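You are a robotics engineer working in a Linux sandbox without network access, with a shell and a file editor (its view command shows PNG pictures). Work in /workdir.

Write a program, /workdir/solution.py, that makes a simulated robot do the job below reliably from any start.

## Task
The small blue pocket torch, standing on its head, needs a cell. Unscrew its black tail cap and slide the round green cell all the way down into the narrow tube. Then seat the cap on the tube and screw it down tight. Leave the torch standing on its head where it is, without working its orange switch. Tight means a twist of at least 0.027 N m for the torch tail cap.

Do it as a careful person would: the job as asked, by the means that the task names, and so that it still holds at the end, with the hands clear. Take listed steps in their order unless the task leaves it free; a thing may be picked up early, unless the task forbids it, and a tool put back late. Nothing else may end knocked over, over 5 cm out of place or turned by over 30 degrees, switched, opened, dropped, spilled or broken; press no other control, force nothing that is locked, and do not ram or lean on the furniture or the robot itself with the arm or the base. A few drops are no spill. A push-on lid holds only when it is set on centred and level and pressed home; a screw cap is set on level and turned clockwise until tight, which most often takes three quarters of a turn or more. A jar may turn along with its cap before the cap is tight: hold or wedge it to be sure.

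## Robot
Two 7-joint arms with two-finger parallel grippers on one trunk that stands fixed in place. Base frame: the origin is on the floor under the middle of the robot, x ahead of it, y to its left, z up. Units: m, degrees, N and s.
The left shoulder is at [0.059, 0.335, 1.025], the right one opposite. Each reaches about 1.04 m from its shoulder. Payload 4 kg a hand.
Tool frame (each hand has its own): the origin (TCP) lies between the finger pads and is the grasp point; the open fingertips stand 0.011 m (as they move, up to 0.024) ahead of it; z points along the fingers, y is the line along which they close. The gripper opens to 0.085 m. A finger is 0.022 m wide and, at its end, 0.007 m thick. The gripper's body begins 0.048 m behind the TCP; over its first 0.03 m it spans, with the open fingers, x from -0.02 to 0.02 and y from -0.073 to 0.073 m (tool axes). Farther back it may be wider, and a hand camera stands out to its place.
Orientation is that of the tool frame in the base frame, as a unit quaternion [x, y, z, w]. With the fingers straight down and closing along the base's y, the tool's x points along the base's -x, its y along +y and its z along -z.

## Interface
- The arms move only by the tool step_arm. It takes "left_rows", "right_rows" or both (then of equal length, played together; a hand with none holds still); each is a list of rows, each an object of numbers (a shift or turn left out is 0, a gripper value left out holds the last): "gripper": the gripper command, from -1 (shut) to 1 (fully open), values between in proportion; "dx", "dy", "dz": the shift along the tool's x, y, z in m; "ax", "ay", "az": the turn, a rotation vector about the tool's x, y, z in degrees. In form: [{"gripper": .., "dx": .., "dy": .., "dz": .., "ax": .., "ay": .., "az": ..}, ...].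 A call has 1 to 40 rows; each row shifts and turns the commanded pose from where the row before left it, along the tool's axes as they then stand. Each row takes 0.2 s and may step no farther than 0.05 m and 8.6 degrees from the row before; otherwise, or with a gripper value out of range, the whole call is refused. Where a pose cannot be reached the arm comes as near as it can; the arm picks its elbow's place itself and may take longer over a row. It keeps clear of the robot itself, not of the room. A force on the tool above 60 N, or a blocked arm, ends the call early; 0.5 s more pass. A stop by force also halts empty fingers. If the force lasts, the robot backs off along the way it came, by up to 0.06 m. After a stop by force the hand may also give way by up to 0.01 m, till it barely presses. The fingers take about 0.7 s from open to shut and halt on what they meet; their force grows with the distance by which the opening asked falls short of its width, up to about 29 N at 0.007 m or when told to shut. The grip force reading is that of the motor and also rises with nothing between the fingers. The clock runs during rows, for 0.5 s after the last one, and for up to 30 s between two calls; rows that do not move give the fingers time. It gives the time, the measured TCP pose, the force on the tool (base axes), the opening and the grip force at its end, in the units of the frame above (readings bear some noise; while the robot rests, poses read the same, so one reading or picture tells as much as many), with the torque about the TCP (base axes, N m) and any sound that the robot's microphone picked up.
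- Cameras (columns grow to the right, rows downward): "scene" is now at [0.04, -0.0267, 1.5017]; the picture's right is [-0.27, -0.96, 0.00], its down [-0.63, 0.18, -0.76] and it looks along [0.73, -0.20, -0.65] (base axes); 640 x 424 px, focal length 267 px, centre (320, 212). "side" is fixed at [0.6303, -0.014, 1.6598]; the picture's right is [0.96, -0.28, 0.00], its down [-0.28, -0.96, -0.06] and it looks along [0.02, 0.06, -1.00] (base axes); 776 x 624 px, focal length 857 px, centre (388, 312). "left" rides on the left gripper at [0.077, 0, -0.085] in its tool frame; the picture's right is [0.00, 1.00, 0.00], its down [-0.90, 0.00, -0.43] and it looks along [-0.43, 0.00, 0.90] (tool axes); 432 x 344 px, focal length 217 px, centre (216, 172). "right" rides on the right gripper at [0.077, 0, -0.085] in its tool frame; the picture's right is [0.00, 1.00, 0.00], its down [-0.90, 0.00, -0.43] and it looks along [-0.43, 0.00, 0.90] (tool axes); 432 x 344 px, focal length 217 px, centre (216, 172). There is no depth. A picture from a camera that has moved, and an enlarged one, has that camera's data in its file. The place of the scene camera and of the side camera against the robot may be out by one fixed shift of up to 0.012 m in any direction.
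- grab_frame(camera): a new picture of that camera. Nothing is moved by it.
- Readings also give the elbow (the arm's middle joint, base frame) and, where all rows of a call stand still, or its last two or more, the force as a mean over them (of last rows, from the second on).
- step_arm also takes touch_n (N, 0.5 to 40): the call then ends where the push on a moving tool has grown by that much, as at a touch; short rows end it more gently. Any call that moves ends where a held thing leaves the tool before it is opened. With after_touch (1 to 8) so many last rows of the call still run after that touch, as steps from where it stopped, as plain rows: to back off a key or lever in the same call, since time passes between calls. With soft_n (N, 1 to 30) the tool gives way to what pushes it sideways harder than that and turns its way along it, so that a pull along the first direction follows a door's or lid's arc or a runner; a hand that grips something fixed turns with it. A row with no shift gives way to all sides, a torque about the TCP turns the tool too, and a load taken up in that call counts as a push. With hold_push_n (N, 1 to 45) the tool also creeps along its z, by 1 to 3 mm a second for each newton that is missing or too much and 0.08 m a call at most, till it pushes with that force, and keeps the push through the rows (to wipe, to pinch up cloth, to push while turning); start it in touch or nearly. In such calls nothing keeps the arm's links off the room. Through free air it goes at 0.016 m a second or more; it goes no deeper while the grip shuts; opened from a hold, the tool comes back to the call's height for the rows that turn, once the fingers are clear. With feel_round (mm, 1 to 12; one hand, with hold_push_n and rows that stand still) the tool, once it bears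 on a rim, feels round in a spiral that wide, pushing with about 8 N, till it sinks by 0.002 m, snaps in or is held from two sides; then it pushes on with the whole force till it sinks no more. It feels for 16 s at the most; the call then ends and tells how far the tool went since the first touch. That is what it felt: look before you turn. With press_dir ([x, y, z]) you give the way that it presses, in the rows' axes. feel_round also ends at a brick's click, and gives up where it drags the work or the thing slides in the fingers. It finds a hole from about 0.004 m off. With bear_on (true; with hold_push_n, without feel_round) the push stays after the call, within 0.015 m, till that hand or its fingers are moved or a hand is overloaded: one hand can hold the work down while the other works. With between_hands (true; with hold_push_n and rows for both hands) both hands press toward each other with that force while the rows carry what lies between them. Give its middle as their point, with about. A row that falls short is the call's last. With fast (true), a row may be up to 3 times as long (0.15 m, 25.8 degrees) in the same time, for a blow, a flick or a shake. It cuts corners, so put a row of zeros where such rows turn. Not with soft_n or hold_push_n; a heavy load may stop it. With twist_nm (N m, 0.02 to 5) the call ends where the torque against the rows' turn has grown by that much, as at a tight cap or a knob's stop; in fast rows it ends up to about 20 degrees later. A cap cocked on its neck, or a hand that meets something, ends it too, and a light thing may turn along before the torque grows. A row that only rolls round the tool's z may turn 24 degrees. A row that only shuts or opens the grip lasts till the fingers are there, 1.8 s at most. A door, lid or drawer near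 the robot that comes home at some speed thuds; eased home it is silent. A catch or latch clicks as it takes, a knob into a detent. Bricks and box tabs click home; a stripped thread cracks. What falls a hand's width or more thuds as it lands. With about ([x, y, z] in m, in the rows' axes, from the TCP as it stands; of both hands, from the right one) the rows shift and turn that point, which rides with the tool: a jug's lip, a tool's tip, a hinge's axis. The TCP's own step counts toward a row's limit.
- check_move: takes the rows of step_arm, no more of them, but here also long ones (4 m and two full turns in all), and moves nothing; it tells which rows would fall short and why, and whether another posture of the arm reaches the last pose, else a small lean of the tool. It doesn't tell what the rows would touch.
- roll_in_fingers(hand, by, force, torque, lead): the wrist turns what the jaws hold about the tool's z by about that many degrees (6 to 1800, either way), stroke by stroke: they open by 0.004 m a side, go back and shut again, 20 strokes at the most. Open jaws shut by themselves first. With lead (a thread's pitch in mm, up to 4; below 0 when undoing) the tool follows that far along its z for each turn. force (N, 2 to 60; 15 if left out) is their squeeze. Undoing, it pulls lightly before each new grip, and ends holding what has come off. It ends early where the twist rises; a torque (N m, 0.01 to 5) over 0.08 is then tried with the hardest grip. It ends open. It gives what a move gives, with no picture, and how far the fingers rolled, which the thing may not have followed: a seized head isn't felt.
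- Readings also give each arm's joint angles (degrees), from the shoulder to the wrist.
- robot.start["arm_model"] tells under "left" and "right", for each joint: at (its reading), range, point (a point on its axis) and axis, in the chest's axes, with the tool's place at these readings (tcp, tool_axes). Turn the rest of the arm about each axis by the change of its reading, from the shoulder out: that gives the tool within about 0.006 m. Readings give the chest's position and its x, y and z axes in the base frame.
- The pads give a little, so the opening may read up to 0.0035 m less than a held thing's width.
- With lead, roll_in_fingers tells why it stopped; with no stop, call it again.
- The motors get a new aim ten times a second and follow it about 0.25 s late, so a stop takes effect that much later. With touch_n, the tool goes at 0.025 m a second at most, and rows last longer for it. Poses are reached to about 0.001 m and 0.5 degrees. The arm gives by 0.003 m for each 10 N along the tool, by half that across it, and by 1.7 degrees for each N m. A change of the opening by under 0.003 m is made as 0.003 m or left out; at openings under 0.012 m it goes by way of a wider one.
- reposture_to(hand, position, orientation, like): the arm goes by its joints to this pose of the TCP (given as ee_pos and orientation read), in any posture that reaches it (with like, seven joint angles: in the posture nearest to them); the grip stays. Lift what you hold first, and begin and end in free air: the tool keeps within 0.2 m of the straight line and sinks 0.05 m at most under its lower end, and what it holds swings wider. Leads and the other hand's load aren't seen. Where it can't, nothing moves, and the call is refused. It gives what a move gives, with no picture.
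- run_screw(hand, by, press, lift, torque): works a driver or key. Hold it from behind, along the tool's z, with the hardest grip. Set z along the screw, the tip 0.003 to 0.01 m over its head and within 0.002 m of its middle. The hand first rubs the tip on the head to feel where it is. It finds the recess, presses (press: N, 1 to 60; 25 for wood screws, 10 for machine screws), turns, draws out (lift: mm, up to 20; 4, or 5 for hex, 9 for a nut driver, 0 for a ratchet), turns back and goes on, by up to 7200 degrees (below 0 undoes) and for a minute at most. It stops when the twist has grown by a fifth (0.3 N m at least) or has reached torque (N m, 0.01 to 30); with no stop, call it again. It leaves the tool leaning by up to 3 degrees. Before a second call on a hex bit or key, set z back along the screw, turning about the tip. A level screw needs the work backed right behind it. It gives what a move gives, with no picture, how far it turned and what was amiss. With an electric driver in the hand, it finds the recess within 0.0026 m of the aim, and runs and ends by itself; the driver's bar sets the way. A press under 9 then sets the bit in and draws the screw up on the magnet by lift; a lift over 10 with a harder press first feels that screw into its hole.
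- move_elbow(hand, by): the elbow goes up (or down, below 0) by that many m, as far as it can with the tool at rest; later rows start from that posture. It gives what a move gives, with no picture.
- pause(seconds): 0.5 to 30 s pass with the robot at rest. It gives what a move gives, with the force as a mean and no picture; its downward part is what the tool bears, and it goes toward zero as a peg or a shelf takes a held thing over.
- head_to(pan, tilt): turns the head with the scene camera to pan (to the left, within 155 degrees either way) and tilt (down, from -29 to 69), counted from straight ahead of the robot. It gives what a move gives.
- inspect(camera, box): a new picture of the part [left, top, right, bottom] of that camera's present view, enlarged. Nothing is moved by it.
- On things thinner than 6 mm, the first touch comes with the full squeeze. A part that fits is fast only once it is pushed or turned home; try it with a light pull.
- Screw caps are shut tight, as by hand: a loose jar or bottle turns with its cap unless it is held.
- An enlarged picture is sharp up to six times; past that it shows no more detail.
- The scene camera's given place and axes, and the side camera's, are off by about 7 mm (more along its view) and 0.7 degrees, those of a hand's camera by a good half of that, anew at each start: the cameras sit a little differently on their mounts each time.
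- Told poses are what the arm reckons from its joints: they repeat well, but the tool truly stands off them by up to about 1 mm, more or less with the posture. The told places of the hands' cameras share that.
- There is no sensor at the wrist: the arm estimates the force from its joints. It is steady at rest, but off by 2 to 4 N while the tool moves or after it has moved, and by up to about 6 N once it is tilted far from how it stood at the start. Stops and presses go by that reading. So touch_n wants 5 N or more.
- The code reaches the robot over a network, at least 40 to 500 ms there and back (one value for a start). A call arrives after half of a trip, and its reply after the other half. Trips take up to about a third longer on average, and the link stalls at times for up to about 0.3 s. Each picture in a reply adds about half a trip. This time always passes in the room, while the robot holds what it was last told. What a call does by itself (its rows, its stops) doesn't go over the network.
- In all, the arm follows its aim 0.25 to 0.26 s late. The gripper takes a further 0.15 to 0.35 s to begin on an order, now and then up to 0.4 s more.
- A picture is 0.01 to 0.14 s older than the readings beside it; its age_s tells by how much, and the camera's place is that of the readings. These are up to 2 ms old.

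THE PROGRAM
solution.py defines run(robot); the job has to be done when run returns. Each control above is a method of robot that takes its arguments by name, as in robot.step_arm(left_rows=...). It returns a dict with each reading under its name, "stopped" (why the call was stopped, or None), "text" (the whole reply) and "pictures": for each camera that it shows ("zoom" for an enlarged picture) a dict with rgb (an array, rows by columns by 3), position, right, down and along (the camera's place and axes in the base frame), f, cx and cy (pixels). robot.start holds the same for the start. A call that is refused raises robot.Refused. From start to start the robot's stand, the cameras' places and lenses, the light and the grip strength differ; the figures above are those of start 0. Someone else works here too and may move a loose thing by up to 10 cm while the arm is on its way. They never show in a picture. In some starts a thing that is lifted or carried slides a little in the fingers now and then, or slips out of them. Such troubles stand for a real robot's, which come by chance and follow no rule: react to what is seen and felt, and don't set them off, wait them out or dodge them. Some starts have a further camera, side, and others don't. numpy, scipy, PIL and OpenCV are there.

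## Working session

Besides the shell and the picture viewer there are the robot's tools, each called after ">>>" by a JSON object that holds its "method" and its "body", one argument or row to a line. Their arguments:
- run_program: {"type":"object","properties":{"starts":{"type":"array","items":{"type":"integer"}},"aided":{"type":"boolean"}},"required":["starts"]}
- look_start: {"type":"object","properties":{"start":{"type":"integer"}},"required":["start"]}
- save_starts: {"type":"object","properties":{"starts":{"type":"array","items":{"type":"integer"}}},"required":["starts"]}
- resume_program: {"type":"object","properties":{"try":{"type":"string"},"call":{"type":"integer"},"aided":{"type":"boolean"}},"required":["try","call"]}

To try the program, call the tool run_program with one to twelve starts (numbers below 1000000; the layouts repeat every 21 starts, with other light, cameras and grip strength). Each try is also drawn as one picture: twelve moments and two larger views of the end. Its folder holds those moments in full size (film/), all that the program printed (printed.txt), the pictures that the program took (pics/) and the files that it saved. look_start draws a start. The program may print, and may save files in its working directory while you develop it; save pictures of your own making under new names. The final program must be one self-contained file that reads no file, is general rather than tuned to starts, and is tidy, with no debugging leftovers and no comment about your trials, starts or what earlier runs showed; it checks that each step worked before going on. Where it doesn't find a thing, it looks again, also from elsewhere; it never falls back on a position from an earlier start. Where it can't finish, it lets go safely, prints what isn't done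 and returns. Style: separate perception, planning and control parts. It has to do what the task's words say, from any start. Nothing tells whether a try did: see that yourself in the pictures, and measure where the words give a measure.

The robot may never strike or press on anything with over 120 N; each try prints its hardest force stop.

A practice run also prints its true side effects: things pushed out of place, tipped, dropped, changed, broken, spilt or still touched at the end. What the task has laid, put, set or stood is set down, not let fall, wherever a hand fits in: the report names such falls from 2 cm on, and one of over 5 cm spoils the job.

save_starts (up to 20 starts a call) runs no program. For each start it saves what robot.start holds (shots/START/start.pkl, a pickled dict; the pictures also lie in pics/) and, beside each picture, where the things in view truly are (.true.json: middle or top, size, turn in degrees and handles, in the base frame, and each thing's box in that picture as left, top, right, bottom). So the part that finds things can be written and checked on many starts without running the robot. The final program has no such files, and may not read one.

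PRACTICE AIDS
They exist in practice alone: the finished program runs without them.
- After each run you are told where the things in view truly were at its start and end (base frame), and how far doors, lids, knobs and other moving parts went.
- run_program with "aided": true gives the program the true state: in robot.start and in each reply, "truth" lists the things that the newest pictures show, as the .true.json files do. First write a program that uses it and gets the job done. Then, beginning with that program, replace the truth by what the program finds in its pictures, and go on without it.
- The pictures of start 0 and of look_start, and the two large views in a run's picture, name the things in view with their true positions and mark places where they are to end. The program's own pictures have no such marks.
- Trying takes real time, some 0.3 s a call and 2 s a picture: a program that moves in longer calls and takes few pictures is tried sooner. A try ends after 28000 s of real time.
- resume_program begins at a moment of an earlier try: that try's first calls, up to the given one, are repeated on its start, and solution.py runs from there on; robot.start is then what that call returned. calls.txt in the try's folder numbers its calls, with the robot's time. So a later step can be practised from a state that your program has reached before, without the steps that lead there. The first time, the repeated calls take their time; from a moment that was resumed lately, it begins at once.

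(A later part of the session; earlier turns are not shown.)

View /workdir/runs/045_start79/film.png

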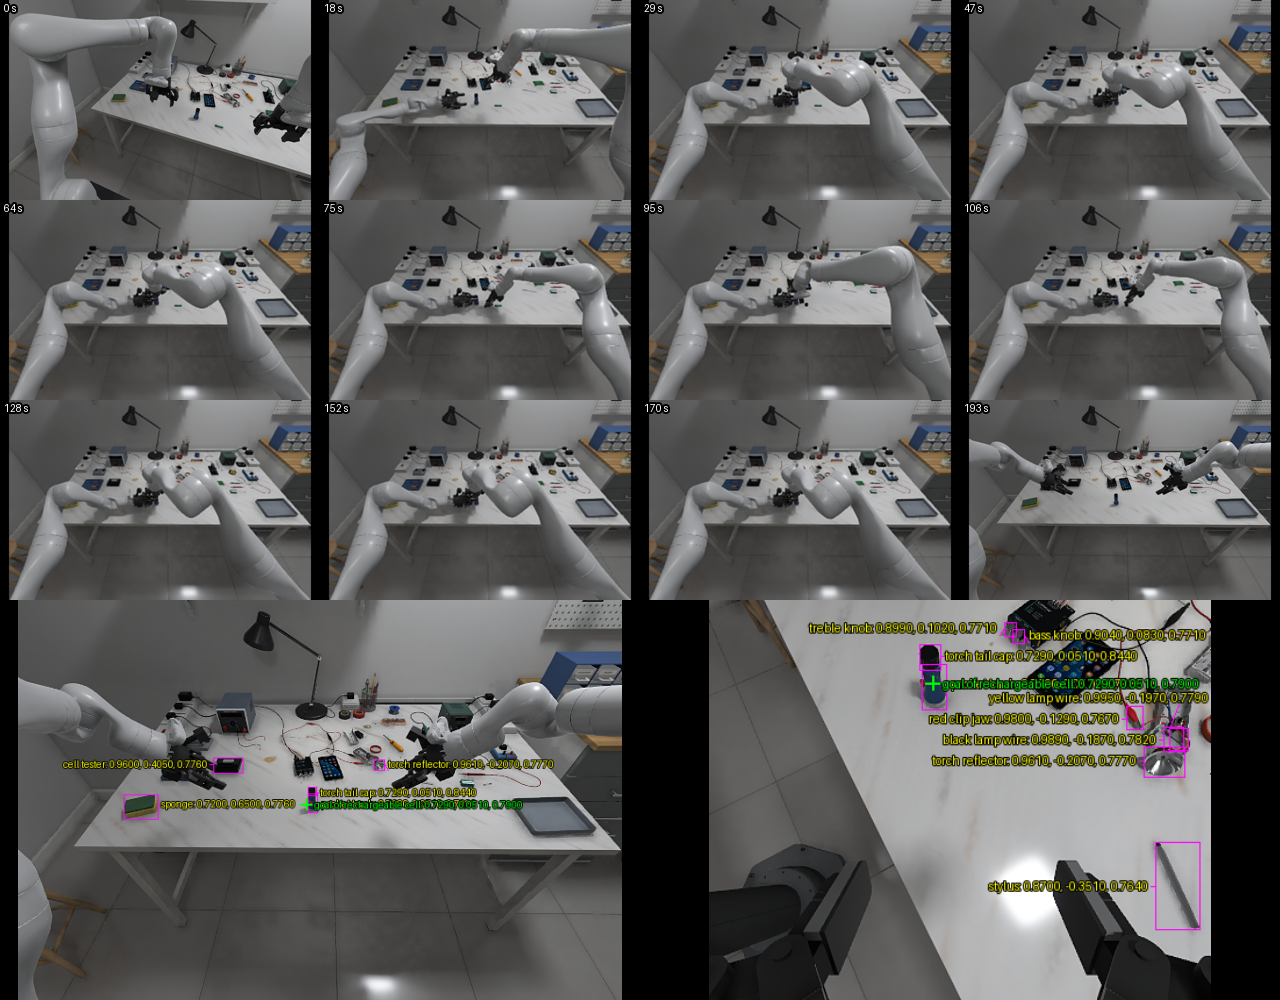

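>>> {"method": "run_program", "body": {
  "starts": [86,87,88,89,90,91,92,93,94,95,96,97]
}}

```text
start 86: the program ran to its end; ended at 214 s after 210 calls; force stops 0; side effects: none; picture: runs/046_start86/film.png
truly, at the start (base frame, m): pocket torch middle [0.73, 0.05, 0.798], turned -90.0 degrees; rechargeable cell middle [0.71, -0.1, 0.767], turned 90.0 degrees; pocket torch tube top [0.73, 0.05, 0.79], turned -90.0 degrees; torch tail cap middle [0.73, 0.05, 0.844], turned -90.0 degrees
truly, at the end (base frame, m): pocket torch middle [0.73, 0.05, 0.798], turned -87.0 degrees; rechargeable cell middle [0.729, 0.051, 0.815], turned 140.0 degrees; pocket torch tube top [0.73, 0.05, 0.79], turned -87.0 degrees; torch tail cap middle [0.73, 0.05, 0.844], turned -76.0 degrees; pocket torch switch middle [0.714, 0.049, 0.802], slid to -0.0 (shut 0.0, open 0.006); stylus middle [0.87, -0.351, 0.764], turned 75.0 degrees; torch reflector middle [0.961, -0.207, 0.777], turned -58.0 degrees; cell tester sliding contact middle [0.94, 0.445, 0.79], slid to 0.0 (shut 0.0, open 0.012); treble knob middle [0.899, 0.102, 0.771], turned to 50.0 degrees (shut -135.0, open 135.0); cell tester middle [0.96, 0.405, 0.776], turned -90.0 degrees; bass knob middle [0.904, 0.083, 0.771], turned to -0.0 degrees (shut -135.0, open 135.0); black lamp wire middle [0.989, -0.187, 0.782]; sponge middle [0.72, 0.65, 0.776]; red clip jaw middle [0.98, -0.129, 0.767], turned to -0.0 degrees (shut 0.0, open 14.0); yellow lamp wire middle [0.995, -0.197, 0.779]; red lamp wire middle [0.998, -0.2, 0.781]
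truly, parts that move: pocket torch switch slides from 0 (shut) to 6 (open) mm: -0 at the start, -0 to -0 on the way, -0 at the end; volume knob turns from 0 (shut) to 270 (open) degrees: 70 at the start, 70 to 70 on the way, 70 at the end; bass knob turns from -135 (shut) to 135 (open) degrees: -0 at the start, -0 to -0 on the way, -0 at the end; treble knob turns from -135 (shut) to 135 (open) degrees: 50 at the start, 50 to 50 on the way, 50 at the end; red clip jaw turns from 0 (shut) to 14 (open) degrees: -0 at the start, -0 to -0 on the way, -0 at the end; small black clip jaw turns from 0 (shut) to 14 (open) degrees: -0 at the start, -0 to -0 on the way, -0 at the end; cell tester sliding contact slides from 0 (shut) to 12 (open) mm: 0 at the start, 0 to 0 on the way, 0 at the end
Setback: the cell slipped out of the fingers.
Setback: the cell wasn't where it had been.
Setback: the cell slipped out of the fingers.
The cell is in and the cap is tight.

start 87: the program ran to its end; ended at 200 s after 171 calls; force stops 0; side effects: none; picture: runs/046_start87/film.png
truly, at the start (base frame, m): pocket torch middle [0.73, 0.1, 0.798], turned -90.0 degrees; rechargeable cell middle [0.71, -0.05, 0.767], turned 90.0 degrees; pocket torch tube top [0.73, 0.1, 0.79], turned -90.0 degrees; torch tail cap middle [0.73, 0.1, 0.844], turned -90.0 degrees; pocket torch switch middle [0.715, 0.1, 0.802], slid to -0.0 (shut 0.0, open 0.006)
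truly, at the end (base frame, m): pocket torch middle [0.73, 0.1, 0.798], turned -88.0 degrees; rechargeable cell middle [0.731, 0.1, 0.815], turned -150.0 degrees; pocket torch tube top [0.73, 0.1, 0.79], turned -88.0 degrees; torch tail cap middle [0.73, 0.1, 0.844], turned -75.0 degrees; pocket torch switch middle [0.715, 0.099, 0.802], slid to -0.0 (shut 0.0, open 0.006); stylus middle [0.87, -0.301, 0.764], turned 75.0 degrees; torch reflector middle [0.961, -0.157, 0.777], turned -58.0 degrees; cell tester sliding contact middle [0.94, 0.495, 0.79], slid to 0.0 (shut 0.0, open 0.012); treble knob middle [0.899, 0.152, 0.771], turned to 50.0 degrees (shut -135.0, open 135.0); cell tester middle [0.96, 0.455, 0.776], turned -90.0 degrees; bass knob middle [0.904, 0.133, 0.771], turned to -0.0 degrees (shut -135.0, open 135.0); black lamp wire middle [0.989, -0.137, 0.782]; sponge middle [0.72, 0.7, 0.776]; red clip jaw middle [0.98, -0.079, 0.767], turned to -0.0 degrees (shut 0.0, open 14.0); yellow lamp wire middle [0.995, -0.147, 0.779]; red clip middle [0.979, -0.079, 0.764], turned 164.0 degrees
truly, parts that move: pocket torch switch slides from 0 (shut) to 6 (open) mm: -0 at the start, -0 to -0 on the way, -0 at the end; bass knob turns from -135 (shut) to 135 (open) degrees: -0 at the start, -0 to -0 on the way, -0 at the end; volume knob turns from 0 (shut) to 270 (open) degrees: 70 at the start, 70 to 70 on the way, 70 at the end; treble knob turns from -135 (shut) to 135 (open) degrees: 50 at the start, 50 to 50 on the way, 50 at the end; red clip jaw turns from 0 (shut) to 14 (open) degrees: -0 at the start, -0 to -0 on the way, -0 at the end; cell tester sliding contact slides from 0 (shut) to 12 (open) mm: 0 at the start, 0 to 0 on the way, 0 at the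 end; small black clip jaw turns from 0 (shut) to 14 (open) degrees: -0 at the start, -0 to -0 on the way, -0 at the end
The cell is in and the cap is tight.

start 88: the program ran to its end; ended at 241 s after 182 calls; force stops 0; side effects: none; picture: runs/046_start88/film.png
truly, at the start (base frame, m): pocket torch middle [0.68, 0.1, 0.798], turned -90.0 degrees; rechargeable cell middle [0.66, -0.05, 0.767], turned 90.0 degrees; pocket torch tube top [0.68, 0.1, 0.79], turned -90.0 degrees; torch tail cap middle [0.68, 0.1, 0.844], turned -90.0 degrees; pocket torch switch middle [0.665, 0.1, 0.802], slid to -0.0 (shut 0.0, open 0.006)
truly, at the end (base frame, m): pocket torch middle [0.68, 0.1, 0.798], turned -88.0 degrees; rechargeable cell middle [0.679, 0.101, 0.815], turned 163.0 degrees; pocket torch tube top [0.68, 0.1, 0.79], turned -88.0 degrees; torch tail cap middle [0.68, 0.1, 0.844], turned -76.0 degrees; pocket torch switch middle [0.665, 0.1, 0.802], slid to -0.0 (shut 0.0, open 0.006); stylus middle [0.82, -0.3, 0.764], turned 75.0 degrees; torch reflector middle [0.911, -0.157, 0.777], turned -58.0 degrees; cell tester sliding contact middle [0.89, 0.495, 0.79], slid to 0.0 (shut 0.0, open 0.012); treble knob middle [0.849, 0.152, 0.771], turned to 50.0 degrees (shut -135.0, open 135.0); cell tester middle [0.91, 0.455, 0.776], turned -90.0 degrees; bass knob middle [0.854, 0.133, 0.771], turned to -0.0 degrees (shut -135.0, open 135.0); black lamp wire middle [0.939, -0.137, 0.782]; sponge middle [0.67, 0.7, 0.776]; red clip jaw middle [0.93, -0.078, 0.767], turned to -0.0 degrees (shut 0.0, open 14.0); yellow lamp wire middle [0.945, -0.147, 0.779]; red clip middle [0.929, -0.079, 0.764], turned 164.0 degrees
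truly, parts that move: pocket torch switch slides from 0 (shut) to 6 (open) mm: -0 at the start, -0 to -0 on the way, -0 at the end; volume knob turns from 0 (shut) to 270 (open) degrees: 70 at the start, 70 to 70 on the way, 70 at the end; bass knob turns from -135 (shut) to 135 (open) degrees: -0 at the start, -0 to -0 on the way, -0 at the end; treble knob turns from -135 (shut) to 135 (open) degrees: 50 at the start, 50 to 50 on the way, 50 at the end; red clip jaw turns from 0 (shut) to 14 (open) degrees: -0 at the start, -0 to -0 on the way, -0 at the end; cell tester sliding contact slides from 0 (shut) to 12 (open) mm: 0 at the start, 0 to 0 on the way, 0 at the end; small black clip jaw turns from 0 (shut) to 14 (open) degrees: -0 at the start, -0 to -0 on the way, -0 at the end
Setback: the cell wasn't where it had been.
The cell is in and the cap is tight.

start 89: the program ran to its end; ended at 217 s after 173 calls; force stops 0; side effects: none; picture: runs/046_start89/film.png
truly, at the start (base frame, m): pocket torch middle [0.73, 0.05, 0.798], turned -90.0 degrees; rechargeable cell middle [0.71, -0.1, 0.767], turned 90.0 degrees; pocket torch tube top [0.73, 0.05, 0.79], turned -90.0 degrees; torch tail cap middle [0.73, 0.05, 0.844], turned -90.0 degrees; pocket torch switch middle [0.715, 0.05, 0.802], slid to -0.0 (shut 0.0, open 0.006)
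truly, at the end (base frame, m): pocket torch middle [0.73, 0.05, 0.798], turned -89.0 degrees; rechargeable cell middle [0.73, 0.05, 0.815], turned 164.0 degrees; pocket torch tube top [0.73, 0.05, 0.79], turned -89.0 degrees; torch tail cap middle [0.73, 0.05, 0.844], turned -76.0 degrees; pocket torch switch middle [0.715, 0.05, 0.802], slid to -0.0 (shut 0.0, open 0.006); stylus middle [0.87, -0.351, 0.764], turned 75.0 degrees; torch reflector middle [0.961, -0.207, 0.777], turned -58.0 degrees; treble knob middle [0.899, 0.102, 0.771], turned to 50.0 degrees (shut -135.0, open 135.0); cell tester middle [0.96, 0.405, 0.776], turned -90.0 degrees; bass knob middle [0.904, 0.083, 0.771], turned to -0.0 degrees (shut -135.0, open 135.0); black lamp wire middle [0.989, -0.187, 0.782]; sponge middle [0.72, 0.65, 0.776]; red clip jaw middle [0.98, -0.129, 0.767], turned to -0.0 degrees (shut 0.0, open 14.0); yellow lamp wire middle [0.995, -0.197, 0.779]; red clip middle [0.979, -0.129, 0.764], turned 164.0 degrees; red lamp wire middle [0.998, -0.2, 0.781]
truly, parts that move: pocket torch switch slides from 0 (shut) to 6 (open) mm: -0 at the start, -0 to -0 on the way, -0 at the end; volume knob turns from 0 (shut) to 270 (open) degrees: 70 at the start, 70 to 70 on the way, 70 at the end; bass knob turns from -135 (shut) to 135 (open) degrees: -0 at the start, -0 to -0 on the way, -0 at the end; treble knob turns from -135 (shut) to 135 (open) degrees: 50 at the start, 50 to 50 on the way, 50 at the end; red clip jaw turns from 0 (shut) to 14 (open) degrees: -0 at the start, -0 to -0 on the way, -0 at the end; small black clip jaw turns from 0 (shut) to 14 (open) degrees: -0 at the start, -0 to -0 on the way, -0 at the end
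The cell is in and the cap is tight.

start 90: the program ran to its end; ended at 206 s after 167 calls; force stops 0; side effects: none; picture: runs/046_start90/film.png
truly, at the start (base frame, m): pocket torch middle [0.73, 0.1, 0.798], turned -90.0 degrees; rechargeable cell middle [0.71, -0.05, 0.767], turned 90.0 degrees; pocket torch tube top [0.73, 0.1, 0.79], turned -90.0 degrees; torch tail cap middle [0.73, 0.1, 0.844], turned -90.0 degrees; pocket torch switch middle [0.715, 0.1, 0.802], slid to -0.0 (shut 0.0, open 0.006)
truly, at the end (base frame, m): pocket torch middle [0.73, 0.1, 0.798], turned -89.0 degrees; rechargeable cell middle [0.729, 0.1, 0.815], turned 169.0 degrees; pocket torch tube top [0.73, 0.1, 0.79], turned -89.0 degrees; torch tail cap middle [0.73, 0.1, 0.844], turned -74.0 degrees; pocket torch switch middle [0.715, 0.099, 0.802], slid to -0.0 (shut 0.0, open 0.006); stylus middle [0.87, -0.301, 0.764], turned 75.0 degrees; torch reflector middle [0.961, -0.157, 0.777], turned -58.0 degrees; treble knob middle [0.899, 0.152, 0.771], turned to 50.0 degrees (shut -135.0, open 135.0); cell tester middle [0.96, 0.455, 0.776], turned -90.0 degrees; bass knob middle [0.904, 0.133, 0.771], turned to -0.0 degrees (shut -135.0, open 135.0); black lamp wire middle [0.989, -0.137, 0.782]; sponge middle [0.72, 0.7, 0.776]; red clip jaw middle [0.98, -0.079, 0.767], turned to -0.0 degrees (shut 0.0, open 14.0); yellow lamp wire middle [0.995, -0.147, 0.779]; red clip middle [0.979, -0.079, 0.764], turned 164.0 degrees; red lamp wire middle [0.998, -0.15, 0.781]
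truly, parts that move: pocket torch switch slides from 0 (shut) to 6 (open) mm: -0 at the start, -0 to -0 on the way, -0 at the end; bass knob turns from -135 (shut) to 135 (open) degrees: -0 at the start, -0 to -0 on the way, -0 at the end; volume knob turns from 0 (shut) to 270 (open) degrees: 70 at the start, 70 to 70 on the way, 70 at the end; treble knob turns from -135 (shut) to 135 (open) degrees: 50 at the start, 50 to 50 on the way, 50 at the end; red clip jaw turns from 0 (shut) to 14 (open) degrees: -0 at the start, -0 to -0 on the way, -0 at the end; small black clip jaw turns from 0 (shut) to 14 (open) degrees: -0 at the start, -0 to -0 on the way, -0 at the end
The cell is in and the cap is tight.

start 91: the program ran to its end; ended at 343 s after 243 calls; force stops 0; side effects: none; picture: runs/046_start91/film.png
truly, at the start (base frame, m): pocket torch middle [0.68, 0.1, 0.798], turned -90.0 degrees; rechargeable cell middle [0.66, -0.05, 0.767], turned 90.0 degrees; pocket torch tube top [0.68, 0.1, 0.79], turned -90.0 degrees; torch tail cap middle [0.68, 0.1, 0.844], turned -90.0 degrees; pocket torch switch middle [0.665, 0.1, 0.802], slid to -0.0 (shut 0.0, open 0.006)
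truly, at the end (base frame, m): pocket torch middle [0.679, 0.101, 0.798], turned -79.0 degrees; rechargeable cell middle [0.678, 0.102, 0.815], turned 165.0 degrees; pocket torch tube top [0.679, 0.101, 0.79], turned -79.0 degrees; torch tail cap middle [0.679, 0.101, 0.844], turned -96.0 degrees; pocket torch switch middle [0.664, 0.098, 0.802], slid to -0.0 (shut 0.0, open 0.006); stylus middle [0.82, -0.3, 0.764], turned 75.0 degrees; torch reflector middle [0.911, -0.157, 0.777], turned -58.0 degrees; treble knob middle [0.849, 0.152, 0.771], turned to 50.0 degrees (shut -135.0, open 135.0); cell tester middle [0.91, 0.455, 0.776], turned -90.0 degrees; bass knob middle [0.854, 0.133, 0.771], turned to -0.0 degrees (shut -135.0, open 135.0); black lamp wire middle [0.939, -0.137, 0.782]; sponge middle [0.67, 0.7, 0.776]; red clip jaw middle [0.93, -0.078, 0.767], turned to -0.0 degrees (shut 0.0, open 14.0); yellow lamp wire middle [0.945, -0.147, 0.779]; red clip middle [0.929, -0.079, 0.764], turned 164.0 degrees; red lamp wire middle [0.948, -0.15, 0.781]
truly, parts that move: pocket torch switch slides from 0 (shut) to 6 (open) mm: -0 at the start, -0 to -0 on the way, -0 at the end; volume knob turns from 0 (shut) to 270 (open) degrees: 70 at the start, 70 to 70 on the way, 70 at the end; bass knob turns from -135 (shut) to 135 (open) degrees: -0 at the start, -0 to -0 on the way, -0 at the end; treble knob turns from -135 (shut) to 135 (open) degrees: 50 at the start, 50 to 50 on the way, 50 at the end; red clip jaw turns from 0 (shut) to 14 (open) degrees: -0 at the start, -0 to -0 on the way, -0 at the end; small black clip jaw turns from 0 (shut) to 14 (open) degrees: -0 at the start, -0 to -0 on the way, -0 at the end; tail cap spring slides from 0 (shut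) to 2 (open) mm: -0 at the start, -0 to -0 on the way, -0 at the end
Setback: the cap slipped out of the fingers.
Setback: the cell wasn't where it had been.
Setback: the cell slipped out of the fingers.
Setback: the cap lay otherwise than was thought.
The cell is in and the cap is tight.

start 92: the program ran to its end; ended at 190 s after 174 calls; force stops 0; side effects: none; picture: runs/046_start92/film.png
truly, at the start (base frame, m): pocket torch middle [0.73, 0.05, 0.798], turned -90.0 degrees; rechargeable cell middle [0.71, -0.1, 0.767], turned 90.0 degrees; pocket torch tube top [0.73, 0.05, 0.79], turned -90.0 degrees; torch tail cap middle [0.73, 0.05, 0.844], turned -90.0 degrees; pocket torch switch middle [0.715, 0.05, 0.802], slid to -0.0 (shut 0.0, open 0.006)
truly, at the end (base frame, m): pocket torch middle [0.73, 0.05, 0.798], turned -89.0 degrees; rechargeable cell middle [0.729, 0.05, 0.815], turned 170.0 degrees; pocket torch tube top [0.73, 0.05, 0.79], turned -89.0 degrees; torch tail cap middle [0.73, 0.05, 0.844], turned -77.0 degrees; pocket torch switch middle [0.715, 0.049, 0.802], slid to -0.0 (shut 0.0, open 0.006); stylus middle [0.87, -0.351, 0.764], turned 75.0 degrees; torch reflector middle [0.961, -0.207, 0.777], turned -58.0 degrees; treble knob middle [0.899, 0.102, 0.771], turned to 50.0 degrees (shut -135.0, open 135.0); cell tester middle [0.96, 0.405, 0.776], turned -90.0 degrees; bass knob middle [0.904, 0.083, 0.771], turned to -0.0 degrees (shut -135.0, open 135.0); black lamp wire middle [0.989, -0.187, 0.782]; sponge middle [0.72, 0.65, 0.776]; red clip jaw middle [0.98, -0.129, 0.767], turned to -0.0 degrees (shut 0.0, open 14.0); yellow lamp wire middle [0.995, -0.197, 0.779]; volume knob middle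 [0.908, 0.064, 0.771], turned to 70.0 degrees (shut 0.0, open 270.0); red lamp wire middle [0.998, -0.2, 0.781]
truly, parts that move: pocket torch switch slides from 0 (shut) to 6 (open) mm: -0 at the start, -0 to -0 on the way, -0 at the end; volume knob turns from 0 (shut) to 270 (open) degrees: 70 at the start, 70 to 70 on the way, 70 at the end; bass knob turns from -135 (shut) to 135 (open) degrees: -0 at the start, -0 to -0 on the way, -0 at the end; treble knob turns from -135 (shut) to 135 (open) degrees: 50 at the start, 50 to 50 on the way, 50 at the end; red clip jaw turns from 0 (shut) to 14 (open) degrees: -0 at the start, -0 to -0 on the way, -0 at the end; small black clip jaw turns from 0 (shut) to 14 (open) degrees: -0 at the start, -0 to -0 on the way, -0 at the end
The cell is in and the cap is tight.

start 93: the program ran to its end; ended at 190 s after 167 calls; force stops 0; side effects: none; picture: runs/046_start93/film.png
truly, at the start (base frame, m): pocket torch middle [0.73, 0.1, 0.798], turned -90.0 degrees; rechargeable cell middle [0.71, -0.05, 0.767], turned 90.0 degrees; pocket torch tube top [0.73, 0.1, 0.79], turned -90.0 degrees; torch tail cap middle [0.73, 0.1, 0.844], turned -90.0 degrees; pocket torch switch middle [0.715, 0.1, 0.802], slid to -0.0 (shut 0.0, open 0.006)
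truly, at the end (base frame, m): pocket torch middle [0.729, 0.1, 0.798], turned -88.0 degrees; rechargeable cell middle [0.73, 0.099, 0.815], turned -112.0 degrees; pocket torch tube top [0.729, 0.1, 0.79], turned -88.0 degrees; torch tail cap middle [0.729, 0.1, 0.844], turned -74.0 degrees; pocket torch switch middle [0.714, 0.099, 0.802], slid to -0.0 (shut 0.0, open 0.006); stylus middle [0.87, -0.301, 0.764], turned 75.0 degrees; torch reflector middle [0.961, -0.157, 0.777], turned -58.0 degrees; treble knob middle [0.899, 0.152, 0.771], turned to 50.0 degrees (shut -135.0, open 135.0); cell tester middle [0.96, 0.455, 0.776], turned -90.0 degrees; bass knob middle [0.904, 0.133, 0.771], turned to -0.0 degrees (shut -135.0, open 135.0); black lamp wire middle [0.989, -0.137, 0.782]; sponge middle [0.72, 0.7, 0.776]; red clip jaw middle [0.98, -0.079, 0.767], turned to -0.0 degrees (shut 0.0, open 14.0); yellow lamp wire middle [0.995, -0.147, 0.779]; red lamp wire middle [0.998, -0.15, 0.781]; switch cap middle [0.988, -0.166, 0.761], turned -132.0 degrees
truly, parts that move: pocket torch switch slides from 0 (shut) to 6 (open) mm: -0 at the start, -0 to -0 on the way, -0 at the end; volume knob turns from 0 (shut) to 270 (open) degrees: 70 at the start, 70 to 70 on the way, 70 at the end; bass knob turns from -135 (shut) to 135 (open) degrees: -0 at the start, -0 to -0 on the way, -0 at the end; treble knob turns from -135 (shut) to 135 (open) degrees: 50 at the start, 50 to 50 on the way, 50 at the end; red clip jaw turns from 0 (shut) to 14 (open) degrees: -0 at the start, -0 to -0 on the way, -0 at the end; small black clip jaw turns from 0 (shut) to 14 (open) degrees: -0 at the start, -0 to -0 on the way, -0 at the end
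The cell is in and the cap is tight.

start 94: the program ran to its end; ended at 218 s after 173 calls; force stops 0; side effects: none; picture: runs/046_start94/film.png
truly, at the start (base frame, m): pocket torch middle [0.68, 0.1, 0.798], turned -90.0 degrees; rechargeable cell middle [0.66, -0.05, 0.767], turned 90.0 degrees; pocket torch tube top [0.68, 0.1, 0.79], turned -90.0 degrees; torch tail cap middle [0.68, 0.1, 0.844], turned -90.0 degrees; pocket torch switch middle [0.665, 0.1, 0.802], slid to -0.0 (shut 0.0, open 0.006)
truly, at the end (base frame, m): pocket torch middle [0.68, 0.1, 0.798], turned -90.0 degrees; rechargeable cell middle [0.68, 0.101, 0.815], turned 155.0 degrees; pocket torch tube top [0.68, 0.1, 0.79], turned -90.0 degrees; torch tail cap middle [0.68, 0.1, 0.844], turned -75.0 degrees; pocket torch switch middle [0.665, 0.1, 0.802], slid to -0.0 (shut 0.0, open 0.006); stylus middle [0.82, -0.301, 0.764], turned 75.0 degrees; torch reflector middle [0.911, -0.157, 0.777], turned -58.0 degrees; treble knob middle [0.849, 0.152, 0.771], turned to 50.0 degrees (shut -135.0, open 135.0); cell tester middle [0.91, 0.455, 0.776], turned -90.0 degrees; bass knob middle [0.854, 0.133, 0.771], turned to -0.0 degrees (shut -135.0, open 135.0); black lamp wire middle [0.939, -0.137, 0.782]; sponge middle [0.67, 0.7, 0.776]; red clip jaw middle [0.93, -0.079, 0.767], turned to -0.0 degrees (shut 0.0, open 14.0); yellow lamp wire middle [0.945, -0.147, 0.779]; red clip middle [0.929, -0.079, 0.764], turned 164.0 degrees; red lamp wire middle [0.948, -0.15, 0.781]
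truly, parts that move: pocket torch switch slides from 0 (shut) to 6 (open) mm: -0 at the start, -0 to -0 on the way, -0 at the end; volume knob turns from 0 (shut) to 270 (open) degrees: 70 at the start, 70 to 70 on the way, 70 at the end; bass knob turns from -135 (shut) to 135 (open) degrees: -0 at the start, -0 to -0 on the way, -0 at the end; treble knob turns from -135 (shut) to 135 (open) degrees: 50 at the start, 50 to 50 on the way, 50 at the end; red clip jaw turns from 0 (shut) to 14 (open) degrees: -0 at the start, -0 to -0 on the way, -0 at the end; small black clip jaw turns from 0 (shut) to 14 (open) degrees: -0 at the start, -0 to -0 on the way, -0 at the end
The cell is in and the cap is tight.

start 95: the program ran to its end; ended at 180 s after 170 calls; force stops 0; side effects: none; picture: runs/046_start95/film.png
truly, at the start (base frame, m): pocket torch middle [0.73, 0.05, 0.798], turned -90.0 degrees; rechargeable cell middle [0.71, -0.1, 0.767], turned 90.0 degrees; pocket torch tube top [0.73, 0.05, 0.79], turned -90.0 degrees; torch tail cap middle [0.73, 0.05, 0.844], turned -90.0 degrees; pocket torch switch middle [0.715, 0.05, 0.802], slid to -0.0 (shut 0.0, open 0.006)
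truly, at the end (base frame, m): pocket torch middle [0.73, 0.05, 0.798], turned -90.0 degrees; rechargeable cell middle [0.73, 0.05, 0.815], turned 179.0 degrees; pocket torch tube top [0.73, 0.05, 0.79], turned -90.0 degrees; torch tail cap middle [0.73, 0.05, 0.844], turned -76.0 degrees; pocket torch switch middle [0.715, 0.049, 0.802], slid to -0.0 (shut 0.0, open 0.006); stylus middle [0.87, -0.351, 0.764], turned 75.0 degrees; torch reflector middle [0.961, -0.207, 0.777], turned -58.0 degrees; cell tester sliding contact middle [0.94, 0.445, 0.79], slid to 0.0 (shut 0.0, open 0.012); treble knob middle [0.899, 0.102, 0.771], turned to 50.0 degrees (shut -135.0, open 135.0); cell tester middle [0.96, 0.405, 0.776], turned -90.0 degrees; bass knob middle [0.904, 0.083, 0.771], turned to -0.0 degrees (shut -135.0, open 135.0); black lamp wire middle [0.989, -0.187, 0.782]; sponge middle [0.72, 0.65, 0.776]; red clip jaw middle [0.98, -0.129, 0.767], turned to -0.0 degrees (shut 0.0, open 14.0); yellow lamp wire middle [0.995, -0.197, 0.779]; red lamp wire middle [0.998, -0.2, 0.781]
truly, parts that move: pocket torch switch slides from 0 (shut) to 6 (open) mm: -0 at the start, -0 to -0 on the way, -0 at the end; volume knob turns from 0 (shut) to 270 (open) degrees: 70 at the start, 70 to 70 on the way, 70 at the end; bass knob turns from -135 (shut) to 135 (open) degrees: -0 at the start, -0 to -0 on the way, -0 at the end; treble knob turns from -135 (shut) to 135 (open) degrees: 50 at the start, 50 to 50 on the way, 50 at the end; red clip jaw turns from 0 (shut) to 14 (open) degrees: -0 at the start, -0 to -0 on the way, -0 at the end; small black clip jaw turns from 0 (shut) to 14 (open) degrees: -0 at the start, -0 to -0 on the way, -0 at the end; cell tester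 sliding contact slides from 0 (shut) to 12 (open) mm: 0 at the start, 0 to 0 on the way, 0 at the end
The cell is in and the cap is tight.

start 96: the program ran to its end; ended at 191 s after 171 calls; force stops 0; side effects: none; picture: runs/046_start96/film.png
truly, at the start (base frame, m): pocket torch middle [0.73, 0.1, 0.798], turned -90.0 degrees; rechargeable cell middle [0.71, -0.05, 0.767], turned 90.0 degrees; pocket torch tube top [0.73, 0.1, 0.79], turned -90.0 degrees; torch tail cap middle [0.73, 0.1, 0.844], turned -90.0 degrees; pocket torch switch middle [0.715, 0.1, 0.802], slid to -0.0 (shut 0.0, open 0.006)
truly, at the end (base frame, m): pocket torch middle [0.73, 0.1, 0.798], turned -88.0 degrees; rechargeable cell middle [0.729, 0.101, 0.815], turned 141.0 degrees; pocket torch tube top [0.73, 0.1, 0.79], turned -88.0 degrees; torch tail cap middle [0.73, 0.1, 0.844], turned -76.0 degrees; pocket torch switch middle [0.715, 0.1, 0.802], slid to -0.0 (shut 0.0, open 0.006); stylus middle [0.87, -0.301, 0.764], turned 75.0 degrees; torch reflector middle [0.961, -0.157, 0.777], turned -58.0 degrees; cell tester sliding contact middle [0.94, 0.495, 0.79], slid to 0.0 (shut 0.0, open 0.012); treble knob middle [0.899, 0.152, 0.771], turned to 50.0 degrees (shut -135.0, open 135.0); cell tester middle [0.96, 0.455, 0.776], turned -90.0 degrees; bass knob middle [0.904, 0.133, 0.771], turned to -0.0 degrees (shut -135.0, open 135.0); black lamp wire middle [0.989, -0.137, 0.782]; sponge middle [0.72, 0.7, 0.776]; red clip jaw middle [0.98, -0.079, 0.767], turned to -0.0 degrees (shut 0.0, open 14.0); yellow lamp wire middle [0.995, -0.147, 0.779]; red clip middle [0.979, -0.079, 0.764], turned 164.0 degrees
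truly, parts that move: pocket torch switch slides from 0 (shut) to 6 (open) mm: -0 at the start, -0 to -0 on the way, -0 at the end; bass knob turns from -135 (shut) to 135 (open) degrees: -0 at the start, -0 to -0 on the way, -0 at the end; volume knob turns from 0 (shut) to 270 (open) degrees: 70 at the start, 70 to 70 on the way, 70 at the end; treble knob turns from -135 (shut) to 135 (open) degrees: 50 at the start, 50 to 50 on the way, 50 at the end; red clip jaw turns from 0 (shut) to 14 (open) degrees: -0 at the start, -0 to -0 on the way, -0 at the end; cell tester sliding contact slides from 0 (shut) to 12 (open) mm: 0 at the start, 0 to 0 on the way, 0 at the end; small black clip jaw turns from 0 (shut) to 14 (open) degrees: -0 at the start, -0 to -0 on the way, -0 at the end
The cell is in and the cap is tight.

start 97: the program ran to its end; ended at 184 s after 171 calls; force stops 0; side effects: none; picture: runs/046_start97/film.png
truly, at the start (base frame, m): pocket torch middle [0.68, 0.1, 0.798], turned -90.0 degrees; rechargeable cell middle [0.66, -0.05, 0.767], turned 90.0 degrees; pocket torch tube top [0.68, 0.1, 0.79], turned -90.0 degrees; torch tail cap middle [0.68, 0.1, 0.844], turned -90.0 degrees; pocket torch switch middle [0.665, 0.1, 0.802], slid to -0.0 (shut 0.0, open 0.006)
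truly, at the end (base frame, m): pocket torch middle [0.68, 0.1, 0.798], turned -89.0 degrees; rechargeable cell middle [0.679, 0.101, 0.815], turned 147.0 degrees; pocket torch tube top [0.68, 0.1, 0.79], turned -89.0 degrees; torch tail cap middle [0.68, 0.1, 0.844], turned -75.0 degrees; pocket torch switch middle [0.665, 0.099, 0.802], slid to -0.0 (shut 0.0, open 0.006); stylus middle [0.82, -0.301, 0.764], turned 75.0 degrees; torch reflector middle [0.911, -0.157, 0.777], turned -58.0 degrees; treble knob middle [0.849, 0.152, 0.771], turned to 50.0 degrees (shut -135.0, open 135.0); cell tester middle [0.91, 0.455, 0.776], turned -90.0 degrees; bass knob middle [0.854, 0.133, 0.771], turned to -0.0 degrees (shut -135.0, open 135.0); black lamp wire middle [0.939, -0.137, 0.782]; sponge middle [0.67, 0.7, 0.776]; red clip jaw middle [0.93, -0.079, 0.767], turned to -0.0 degrees (shut 0.0, open 14.0); yellow lamp wire middle [0.945, -0.147, 0.779]; red lamp wire middle [0.948, -0.15, 0.781]; volume knob middle [0.858, 0.114, 0.771], turned to 70.0 degrees (shut 0.0, open 270.0)
truly, parts that move: pocket torch switch slides from 0 (shut) to 6 (open) mm: -0 at the start, -0 to -0 on the way, -0 at the end; volume knob turns from 0 (shut) to 270 (open) degrees: 70 at the start, 70 to 70 on the way, 70 at the end; bass knob turns from -135 (shut) to 135 (open) degrees: -0 at the start, -0 to -0 on the way, -0 at the end; treble knob turns from -135 (shut) to 135 (open) degrees: 50 at the start, 50 to 50 on the way, 50 at the end; red clip jaw turns from 0 (shut) to 14 (open) degrees: -0 at the start, -0 to -0 on the way, -0 at the end; small black clip jaw turns from 0 (shut) to 14 (open) degrees: -0 at the start, -0 to -0 on the way, -0 at the end
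The cell is in and the cap is tight.
```

View /workdir/runs/046_start91/film.png

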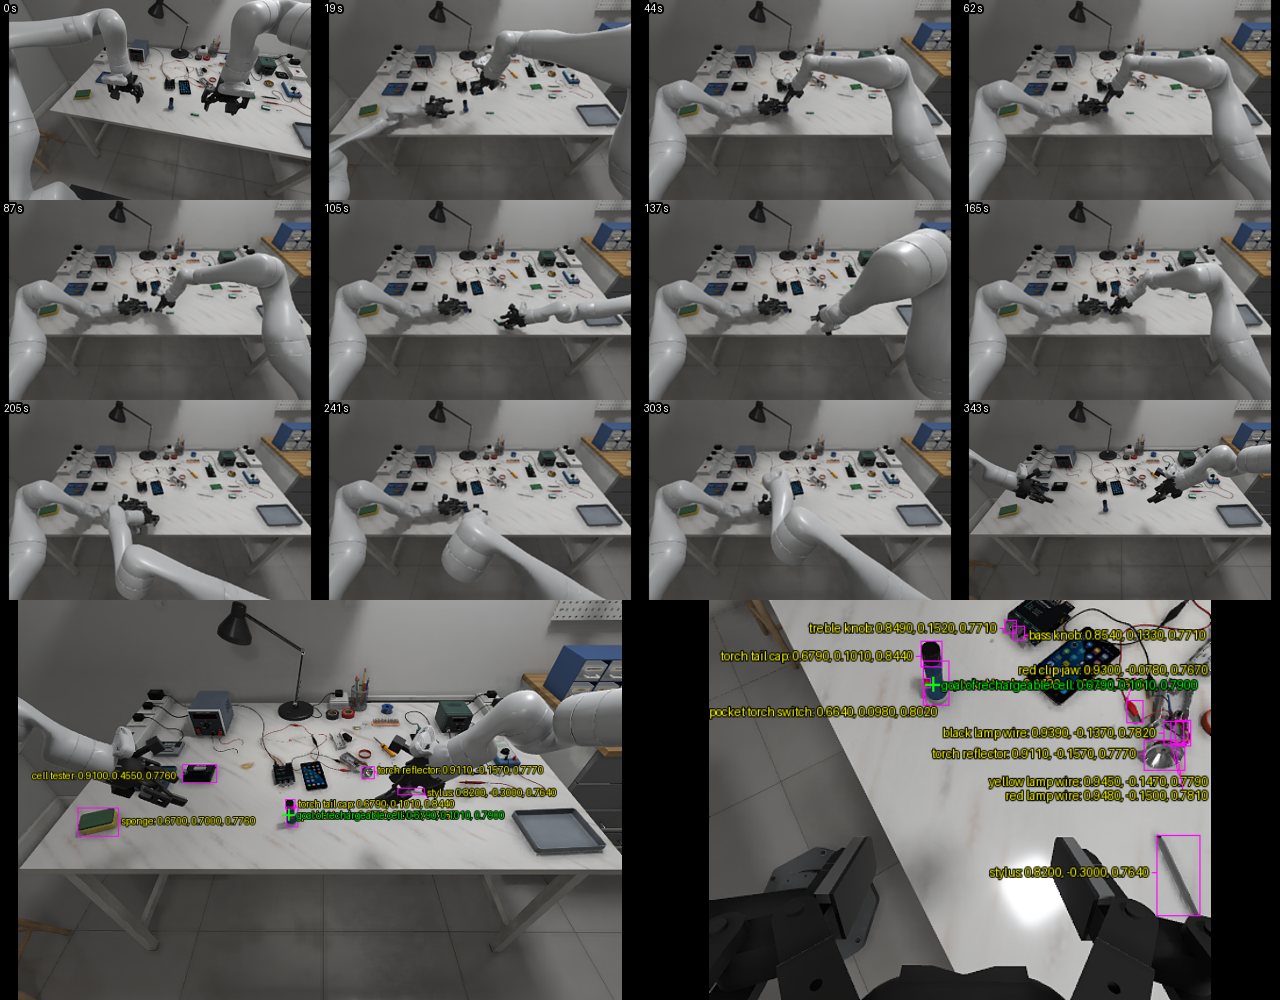

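```bash
cd /workdir && sed -n 1395,1570p solution.py; echo ------; tail -50 runs/046_start91/calls.txt | cut -c1-220
```

```text
        self.travel(arm, shifted(start, 0.024 * UP), 0.04)
        cap = Place(self.mouth + shift + CAP_HEIGHT / 2 * UP, UP)
        arm.register(arm.look(cap.centre, 0.03), cap_by_fingers_edges, cap)
        arm.move([shifted(start, 0.016 * UP)], settle=0)
        if arm.feel_to(start) > 0.003:
            raise Setback("the fingers met something beside the cap")

    def swing_cap(self, yaw):
        """Swing the right hand about the torch's axis, at the height that the cap has on its thread."""
        goal = cap_pinch(self.mouth + self.cap_lift(), yaw, self.stroke.pitch)
        self.right.move([goal], settle=0, pivot=(self.mouth - goal.position) @ goal.axes)

    def cap_lift(self):
        return np.clip(self.undone / 360, 0, 1) * THREAD_PITCH * UP

    def torch_level(self):
        """The height of the mouth, judged by the torch's body, which the cap doesn't hide."""
        view = self.left.look(self.mouth - 0.04 * UP, 0.045)
        return align([view], body_edges, Place(self.mouth, UP), slides(UP), 0.007)[0].centre[2]

    def cap_comes_off(self, cap):
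        """Lift the gripped cap in stages; if the torch is seen to come along, stand it down again."""
        arm, held_at, level = self.right, self.right.frame, self.torch_level()
        arm.kind, arm.held, self.capped = CAP, to_tool(held_at, cap), False
        for rise in (0.005, 0.016):
            arm.move([shifted(held_at, rise * UP)], step=0.003)
            if self.torch_level() - level > 0.4 * rise:
                arm.kind, self.capped = None, True
                arm.move([held_at], step=0.003)
                self.left.open(0.034)
                self.left.close_on(2 * BARREL_RADIUS, "torch")
                return False
        return True

    def unscrew(self):
        """Turn the cap stroke by stroke until it lifts off, and keep it in the hand."""
        arm, free = self.right, Place(self.mouth + (THREAD_PITCH + CAP_HEIGHT / 2) * UP, UP)
        self.reach_cap(True, self.cap_lift())
        _, low, high = self.stroke
        for _ in range(900 // (high - low)):
            arm.close_on(2 * CAP_RADIUS, "cap")
            self.undone += high - low
            self.swing_cap(high)
            if self.undone > 360 and self.cap_comes_off(free):
                return
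            arm.open(0.034)
            self.swing_cap(low)
        raise Setback("the cap didn't come off")

    def see_cap(self):
        """The cap on or about the mouth, as both hands' cameras see it, or None."""
        seen = Place(self.mouth + CAP_HEIGHT / 2 * UP + self.cap_lift(), UP)
        views = [arm.look(seen.centre - 0.008 * UP, 0.034) for arm in (self.right, self.left)]
        for reach in (0.006, 0.003):
            seen, match = align(views, cap_edges, seen, ANYWHERE + turns(*np.eye(3)[:2]), reach)
        return seen if match > 0.35 else None

    def seat_cap(self):
        """Fetch the cap, and set it level on the mouth, coming down from the side to which the cell leans."""
        arm, axes = self.right, self.fetch(CAP)
        self.bring_to_torch(CAP, axes, self.mouth + 0.012 * UP - 0.026 * heading(PICK_YAW), 0.003, 4.0)
        lean = cell_lean(self.left.look(self.mouth, 0.022), self.mouth)
        seat = carrying(arm.held, self.mouth + (CAP_HEIGHT + THREAD_PITCH) / 2 * UP, arm.frame.axes)
        arm.move([shifted(seat, 1.6 * lean + 0.007 * UP)], step=0.01)
        if arm.feel_to(seat, 5.0) > 0.003:
            raise Setback("the cap caught above its seat")
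        arm.open(0.04)
        self.capped, self.undone = True, 360.0
        arm.move([shifted(arm.frame, 0.024 * UP)], step=0.02)

    def cap_sits_true(self, cap, play):
        off = cap.centre - self.mouth - CAP_HEIGHT / 2 * UP
        return np.hypot(*off[:2]) < 0.003 and off[2] < play and angle_between(cap.axis, UP) < 9

    def see_turn(self):
        """How the gripped cap is turned, and how much shows of the torch's switch."""
        top, switch = self.mouth + CAP_HEIGHT * UP, self.mouth + (SWITCH_HEIGHT - MOUTH_HEIGHT) * UP
        return (flute_wave(self.right.look(top, 0.02), top + self.cap_lift()),
                switch_area(self.left.look(switch, 0.02), switch))

    def tighten(self, low, high):
        """One stroke in steps of half a flute; tells whether the cap stayed behind or turned the torch."""
        wave, switch = self.see_turn()
        yaws, stayed = np.linspace(high, low, round((high - low) * CAP_FLUTES / 180) + 1), 0
        for before, yaw in zip(yaws, yaws[1:]):
            self.undone -= before - yaw
            self.swing_cap(yaw)
            last, (wave, area) = wave, self.see_turn()
            stayed = stayed + 1 if (wave * np.conj(last)).real > 0.002 else 0
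            if (stayed >= 2 and self.undone < -10) or abs(area - switch) > 5:
                return True
        return False

    def screw_down(self):
        """Turn the cap until it is tight; the light grip slips at several times the twist asked for."""
        arm = self.right
        self.reach_cap(False, self.cap_lift())
        _, low, high = self.stroke
        while self.undone > -400:
            arm.close_on(2 * CAP_RADIUS, "cap", lightly=True)
            if self.undone - (high - low) > 50:
                self.undone -= high - low
                self.swing_cap(low)
            elif self.tighten(low, high):
                self.undone = 0.0
                break
            arm.open(0.034)
            self.swing_cap(high)
        arm.open(0.04)
        arm.move([shifted(arm.frame, 0.024 * UP)], step=0.02)
        return self.undone == 0.0

    # ----- the steps

    def take_cap_off(self):
        """Unscrew and park the cap, and see that the tube is open."""
        self.steady_torch()
        if self.tube_state() == "covered":
            self.capped = True
            self.unscrew()
            self.park(self.right)
            if self.tube_state() == "covered":
                raise Setback("the tube is still covered")
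        self.capped = False

    def put_cell_in(self):
        """Lower the cell into the tube as far as the fingers can go, and see that it slides home."""
        self.steady_torch()
        state = self.tube_state()
        if state == "loaded":
            return
        if state == "covered":
            self.release_torch()
            raise Setback("something lies on the tube")
        arm = self.right
        self.bring_to_torch(CELL, self.fetch(CELL), self.mouth + 0.004 * UP, 0.0006, 2.0)
        tip = from_tool(arm.frame, arm.held).centre[2] - CELL_LENGTH / 2
        depth = min(hand_bottom(arm.frame, arm.opening) - self.mouth[2] - 0.0015,
                    tip - (self.mouth[2] + CELL_PROUD - CELL_LENGTH))
        if tip - depth + arm.feel_to(shifted(arm.frame, -depth * UP)) > self.mouth[2] - 0.015:
            raise Setback("the cell caught on the tube")
        arm.open(0.028)
        arm.move([shifted(arm.frame, HOVER * UP)], step=0.02)
        if self.tube_state() != "loaded":
            raise Setback("the cell didn't slide all the way down")

    def put_cap_on(self):
        """Seat the cap and screw it down; one that sits askew or stays high comes off again."""
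        self.steady_torch()
        if self.tube_state() != "covered":
            self.capped = False
            self.seat_cap()
        else:
            self.undone = self.undone if self.capped else 360.0
            self.capped = True
            self.view_from(self.right, self.mouth, 0.17, 0)
        cap = self.see_cap()
        if cap is None:
            self.release_torch()
            raise Setback("the cap isn't on the tube")
        if not self.cap_sits_true(cap, THREAD_PITCH + 0.0015):
            self.reach_cap(False, cap.centre - self.mouth - CAP_HEIGHT / 2 * UP)
            self.right.close_on(2 * CAP_RADIUS, "cap")
            raise Setback("the cap sat askew" if self.cap_comes_off(cap) else "the cap is stuck askew")
        tight = self.screw_down()
        cap = self.see_cap()
        if not (tight and cap and self.cap_sits_true(cap, 0.0012)):
            self.undone = 0.0
            self.unscrew()
            raise Setback("the cap didn't run down its thread")

    def clear_hands(self):
        self.stand_back(self.right)
        if self.steadied:
            self.release_torch()
        self.see_torch(self.left)
------
194 283.1 s step_arm
195 285.9 s step_arm
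196 287.3 s step_arm
197 290.1 s step_arm
198 291.8 s step_arm
199 294.6 s step_arm
200 296.0 s step_arm
201 299.0 s step_arm
202 300.2 s step_arm
203 303.0 s step_arm
204 304.4 s step_arm
205 307.2 s step_arm
206 308.9 s step_arm
207 309.2 s inspect
208 309.7 s inspect
209 311.1 s step_arm
210 311.4 s inspect
211 312.0 s inspect
212 313.4 s step_arm
213 313.7 s inspect
214 314.2 s inspect
215 315.6 s step_arm
216 315.9 s inspect
217 316.4 s inspect
218 317.8 s step_arm
219 318.1 s inspect
220 318.6 s inspect
221 320.0 s step_arm
222 320.3 s inspect
223 320.9 s inspect
224 322.3 s step_arm
225 322.6 s inspect
226 323.1 s inspect
227 324.7 s step_arm
228 325.0 s inspect
229 325.5 s inspect
230 326.9 s step_arm
231 327.2 s inspect
232 327.8 s inspect
233 329.8 s step_arm
234 331.2 s step_arm
235 331.5 s inspect
236 332.0 s inspect
237 332.6 s check_move
238 335.6 s step_arm
239 337.2 s step_arm
240 339.1 s step_arm
241 339.4 s inspect
242 340.1 s check_move
243 342.7 s step_arm
```

```bash
cd /workdir && ls runs/046_start91/pics | grep -v json | tail -32; cat dev/sheet.py | head -40
```

```text
173_zoom.png
183_zoom.png
186_zoom.png
197_zoom.png
200_zoom.png
208_zoom.png
209_zoom.png
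210_zoom.png
215_zoom.png
216_zoom.png
220_zoom.png
242_zoom.png
243_zoom.png
245_zoom.png
246_zoom.png
248_zoom.png
249_zoom.png
251_zoom.png
252_zoom.png
254_zoom.png
255_zoom.png
258_zoom.png
259_zoom.png
261_zoom.png
262_zoom.png
264_zoom.png
265_zoom.png
267_zoom.png
268_zoom.png
271_zoom.png
272_zoom.png
278_zoom.png
import sys,cv2,numpy as np,glob,os
from lib import tile
run=sys.argv[1]; z=float(sys.argv[2]); a,b=int(sys.argv[3]),int(sys.argv[4]); ims=[]
for f in sorted(glob.glob(f'/workdir/runs/{run}/pics/*.png')):
    n=int(os.path.basename(f)[:3])
    if a<=n<=b:
        im=cv2.resize(cv2.imread(f),(int(432*z),int(344*z)),interpolation=cv2.INTER_AREA); cv2.putText(im,str(n),(4,14),0,0.5,(255,0,0),1); ims.append(im)
print(len(ims)); tile(ims,min(len(ims),int(1800/(432*z))))
```

```bash
cd /workdir && python - <<'E'
import cv2,numpy as np
ns=[242,245,248,251,254,258,261,264,267]
rows=[]
for off in (0,1):
    ims=[]
    for n in ns:
        im=cv2.imread(f'runs/046_start91/pics/{n+off:03d}_zoom.png')
        im=cv2.resize(im,(200,int(200*im.shape[0]/im.shape[1])),interpolation=cv2.INTER_AREA)
        im=cv2.resize(im,(200,170))
        im=(255*(im/255.)**0.6).astype(np.uint8)
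        cv2.putText(im,str(n+off),(4,14),0,0.5,(255,0,0),1); ims.append(im)
    rows.append(np.hstack(ims))
cv2.imwrite('viz/t91.png',np.vstack(rows))
E
```

```text
(no output)
```

View /workdir/viz/t91.png

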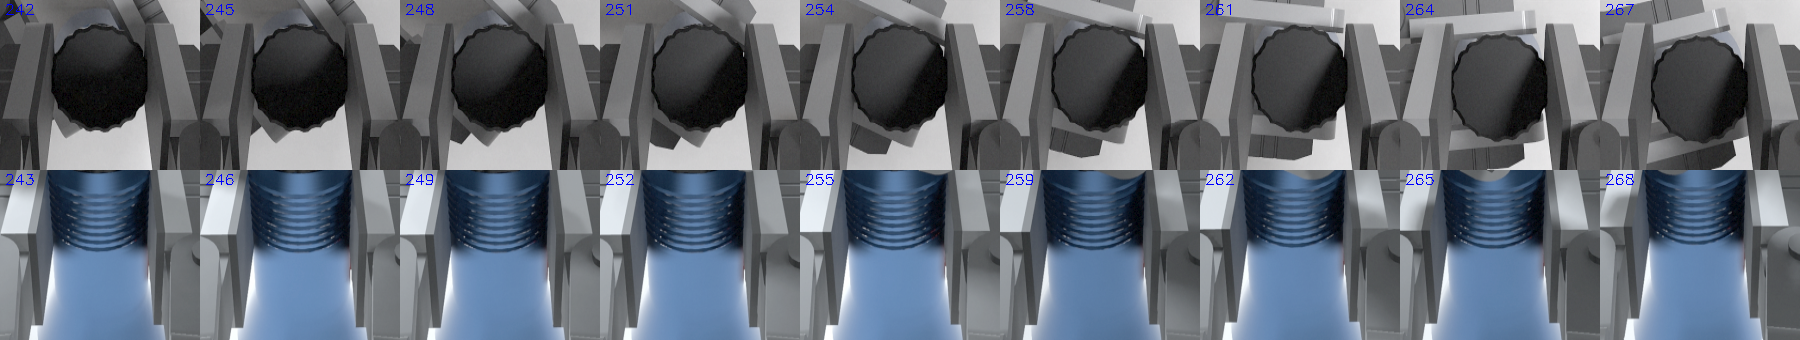

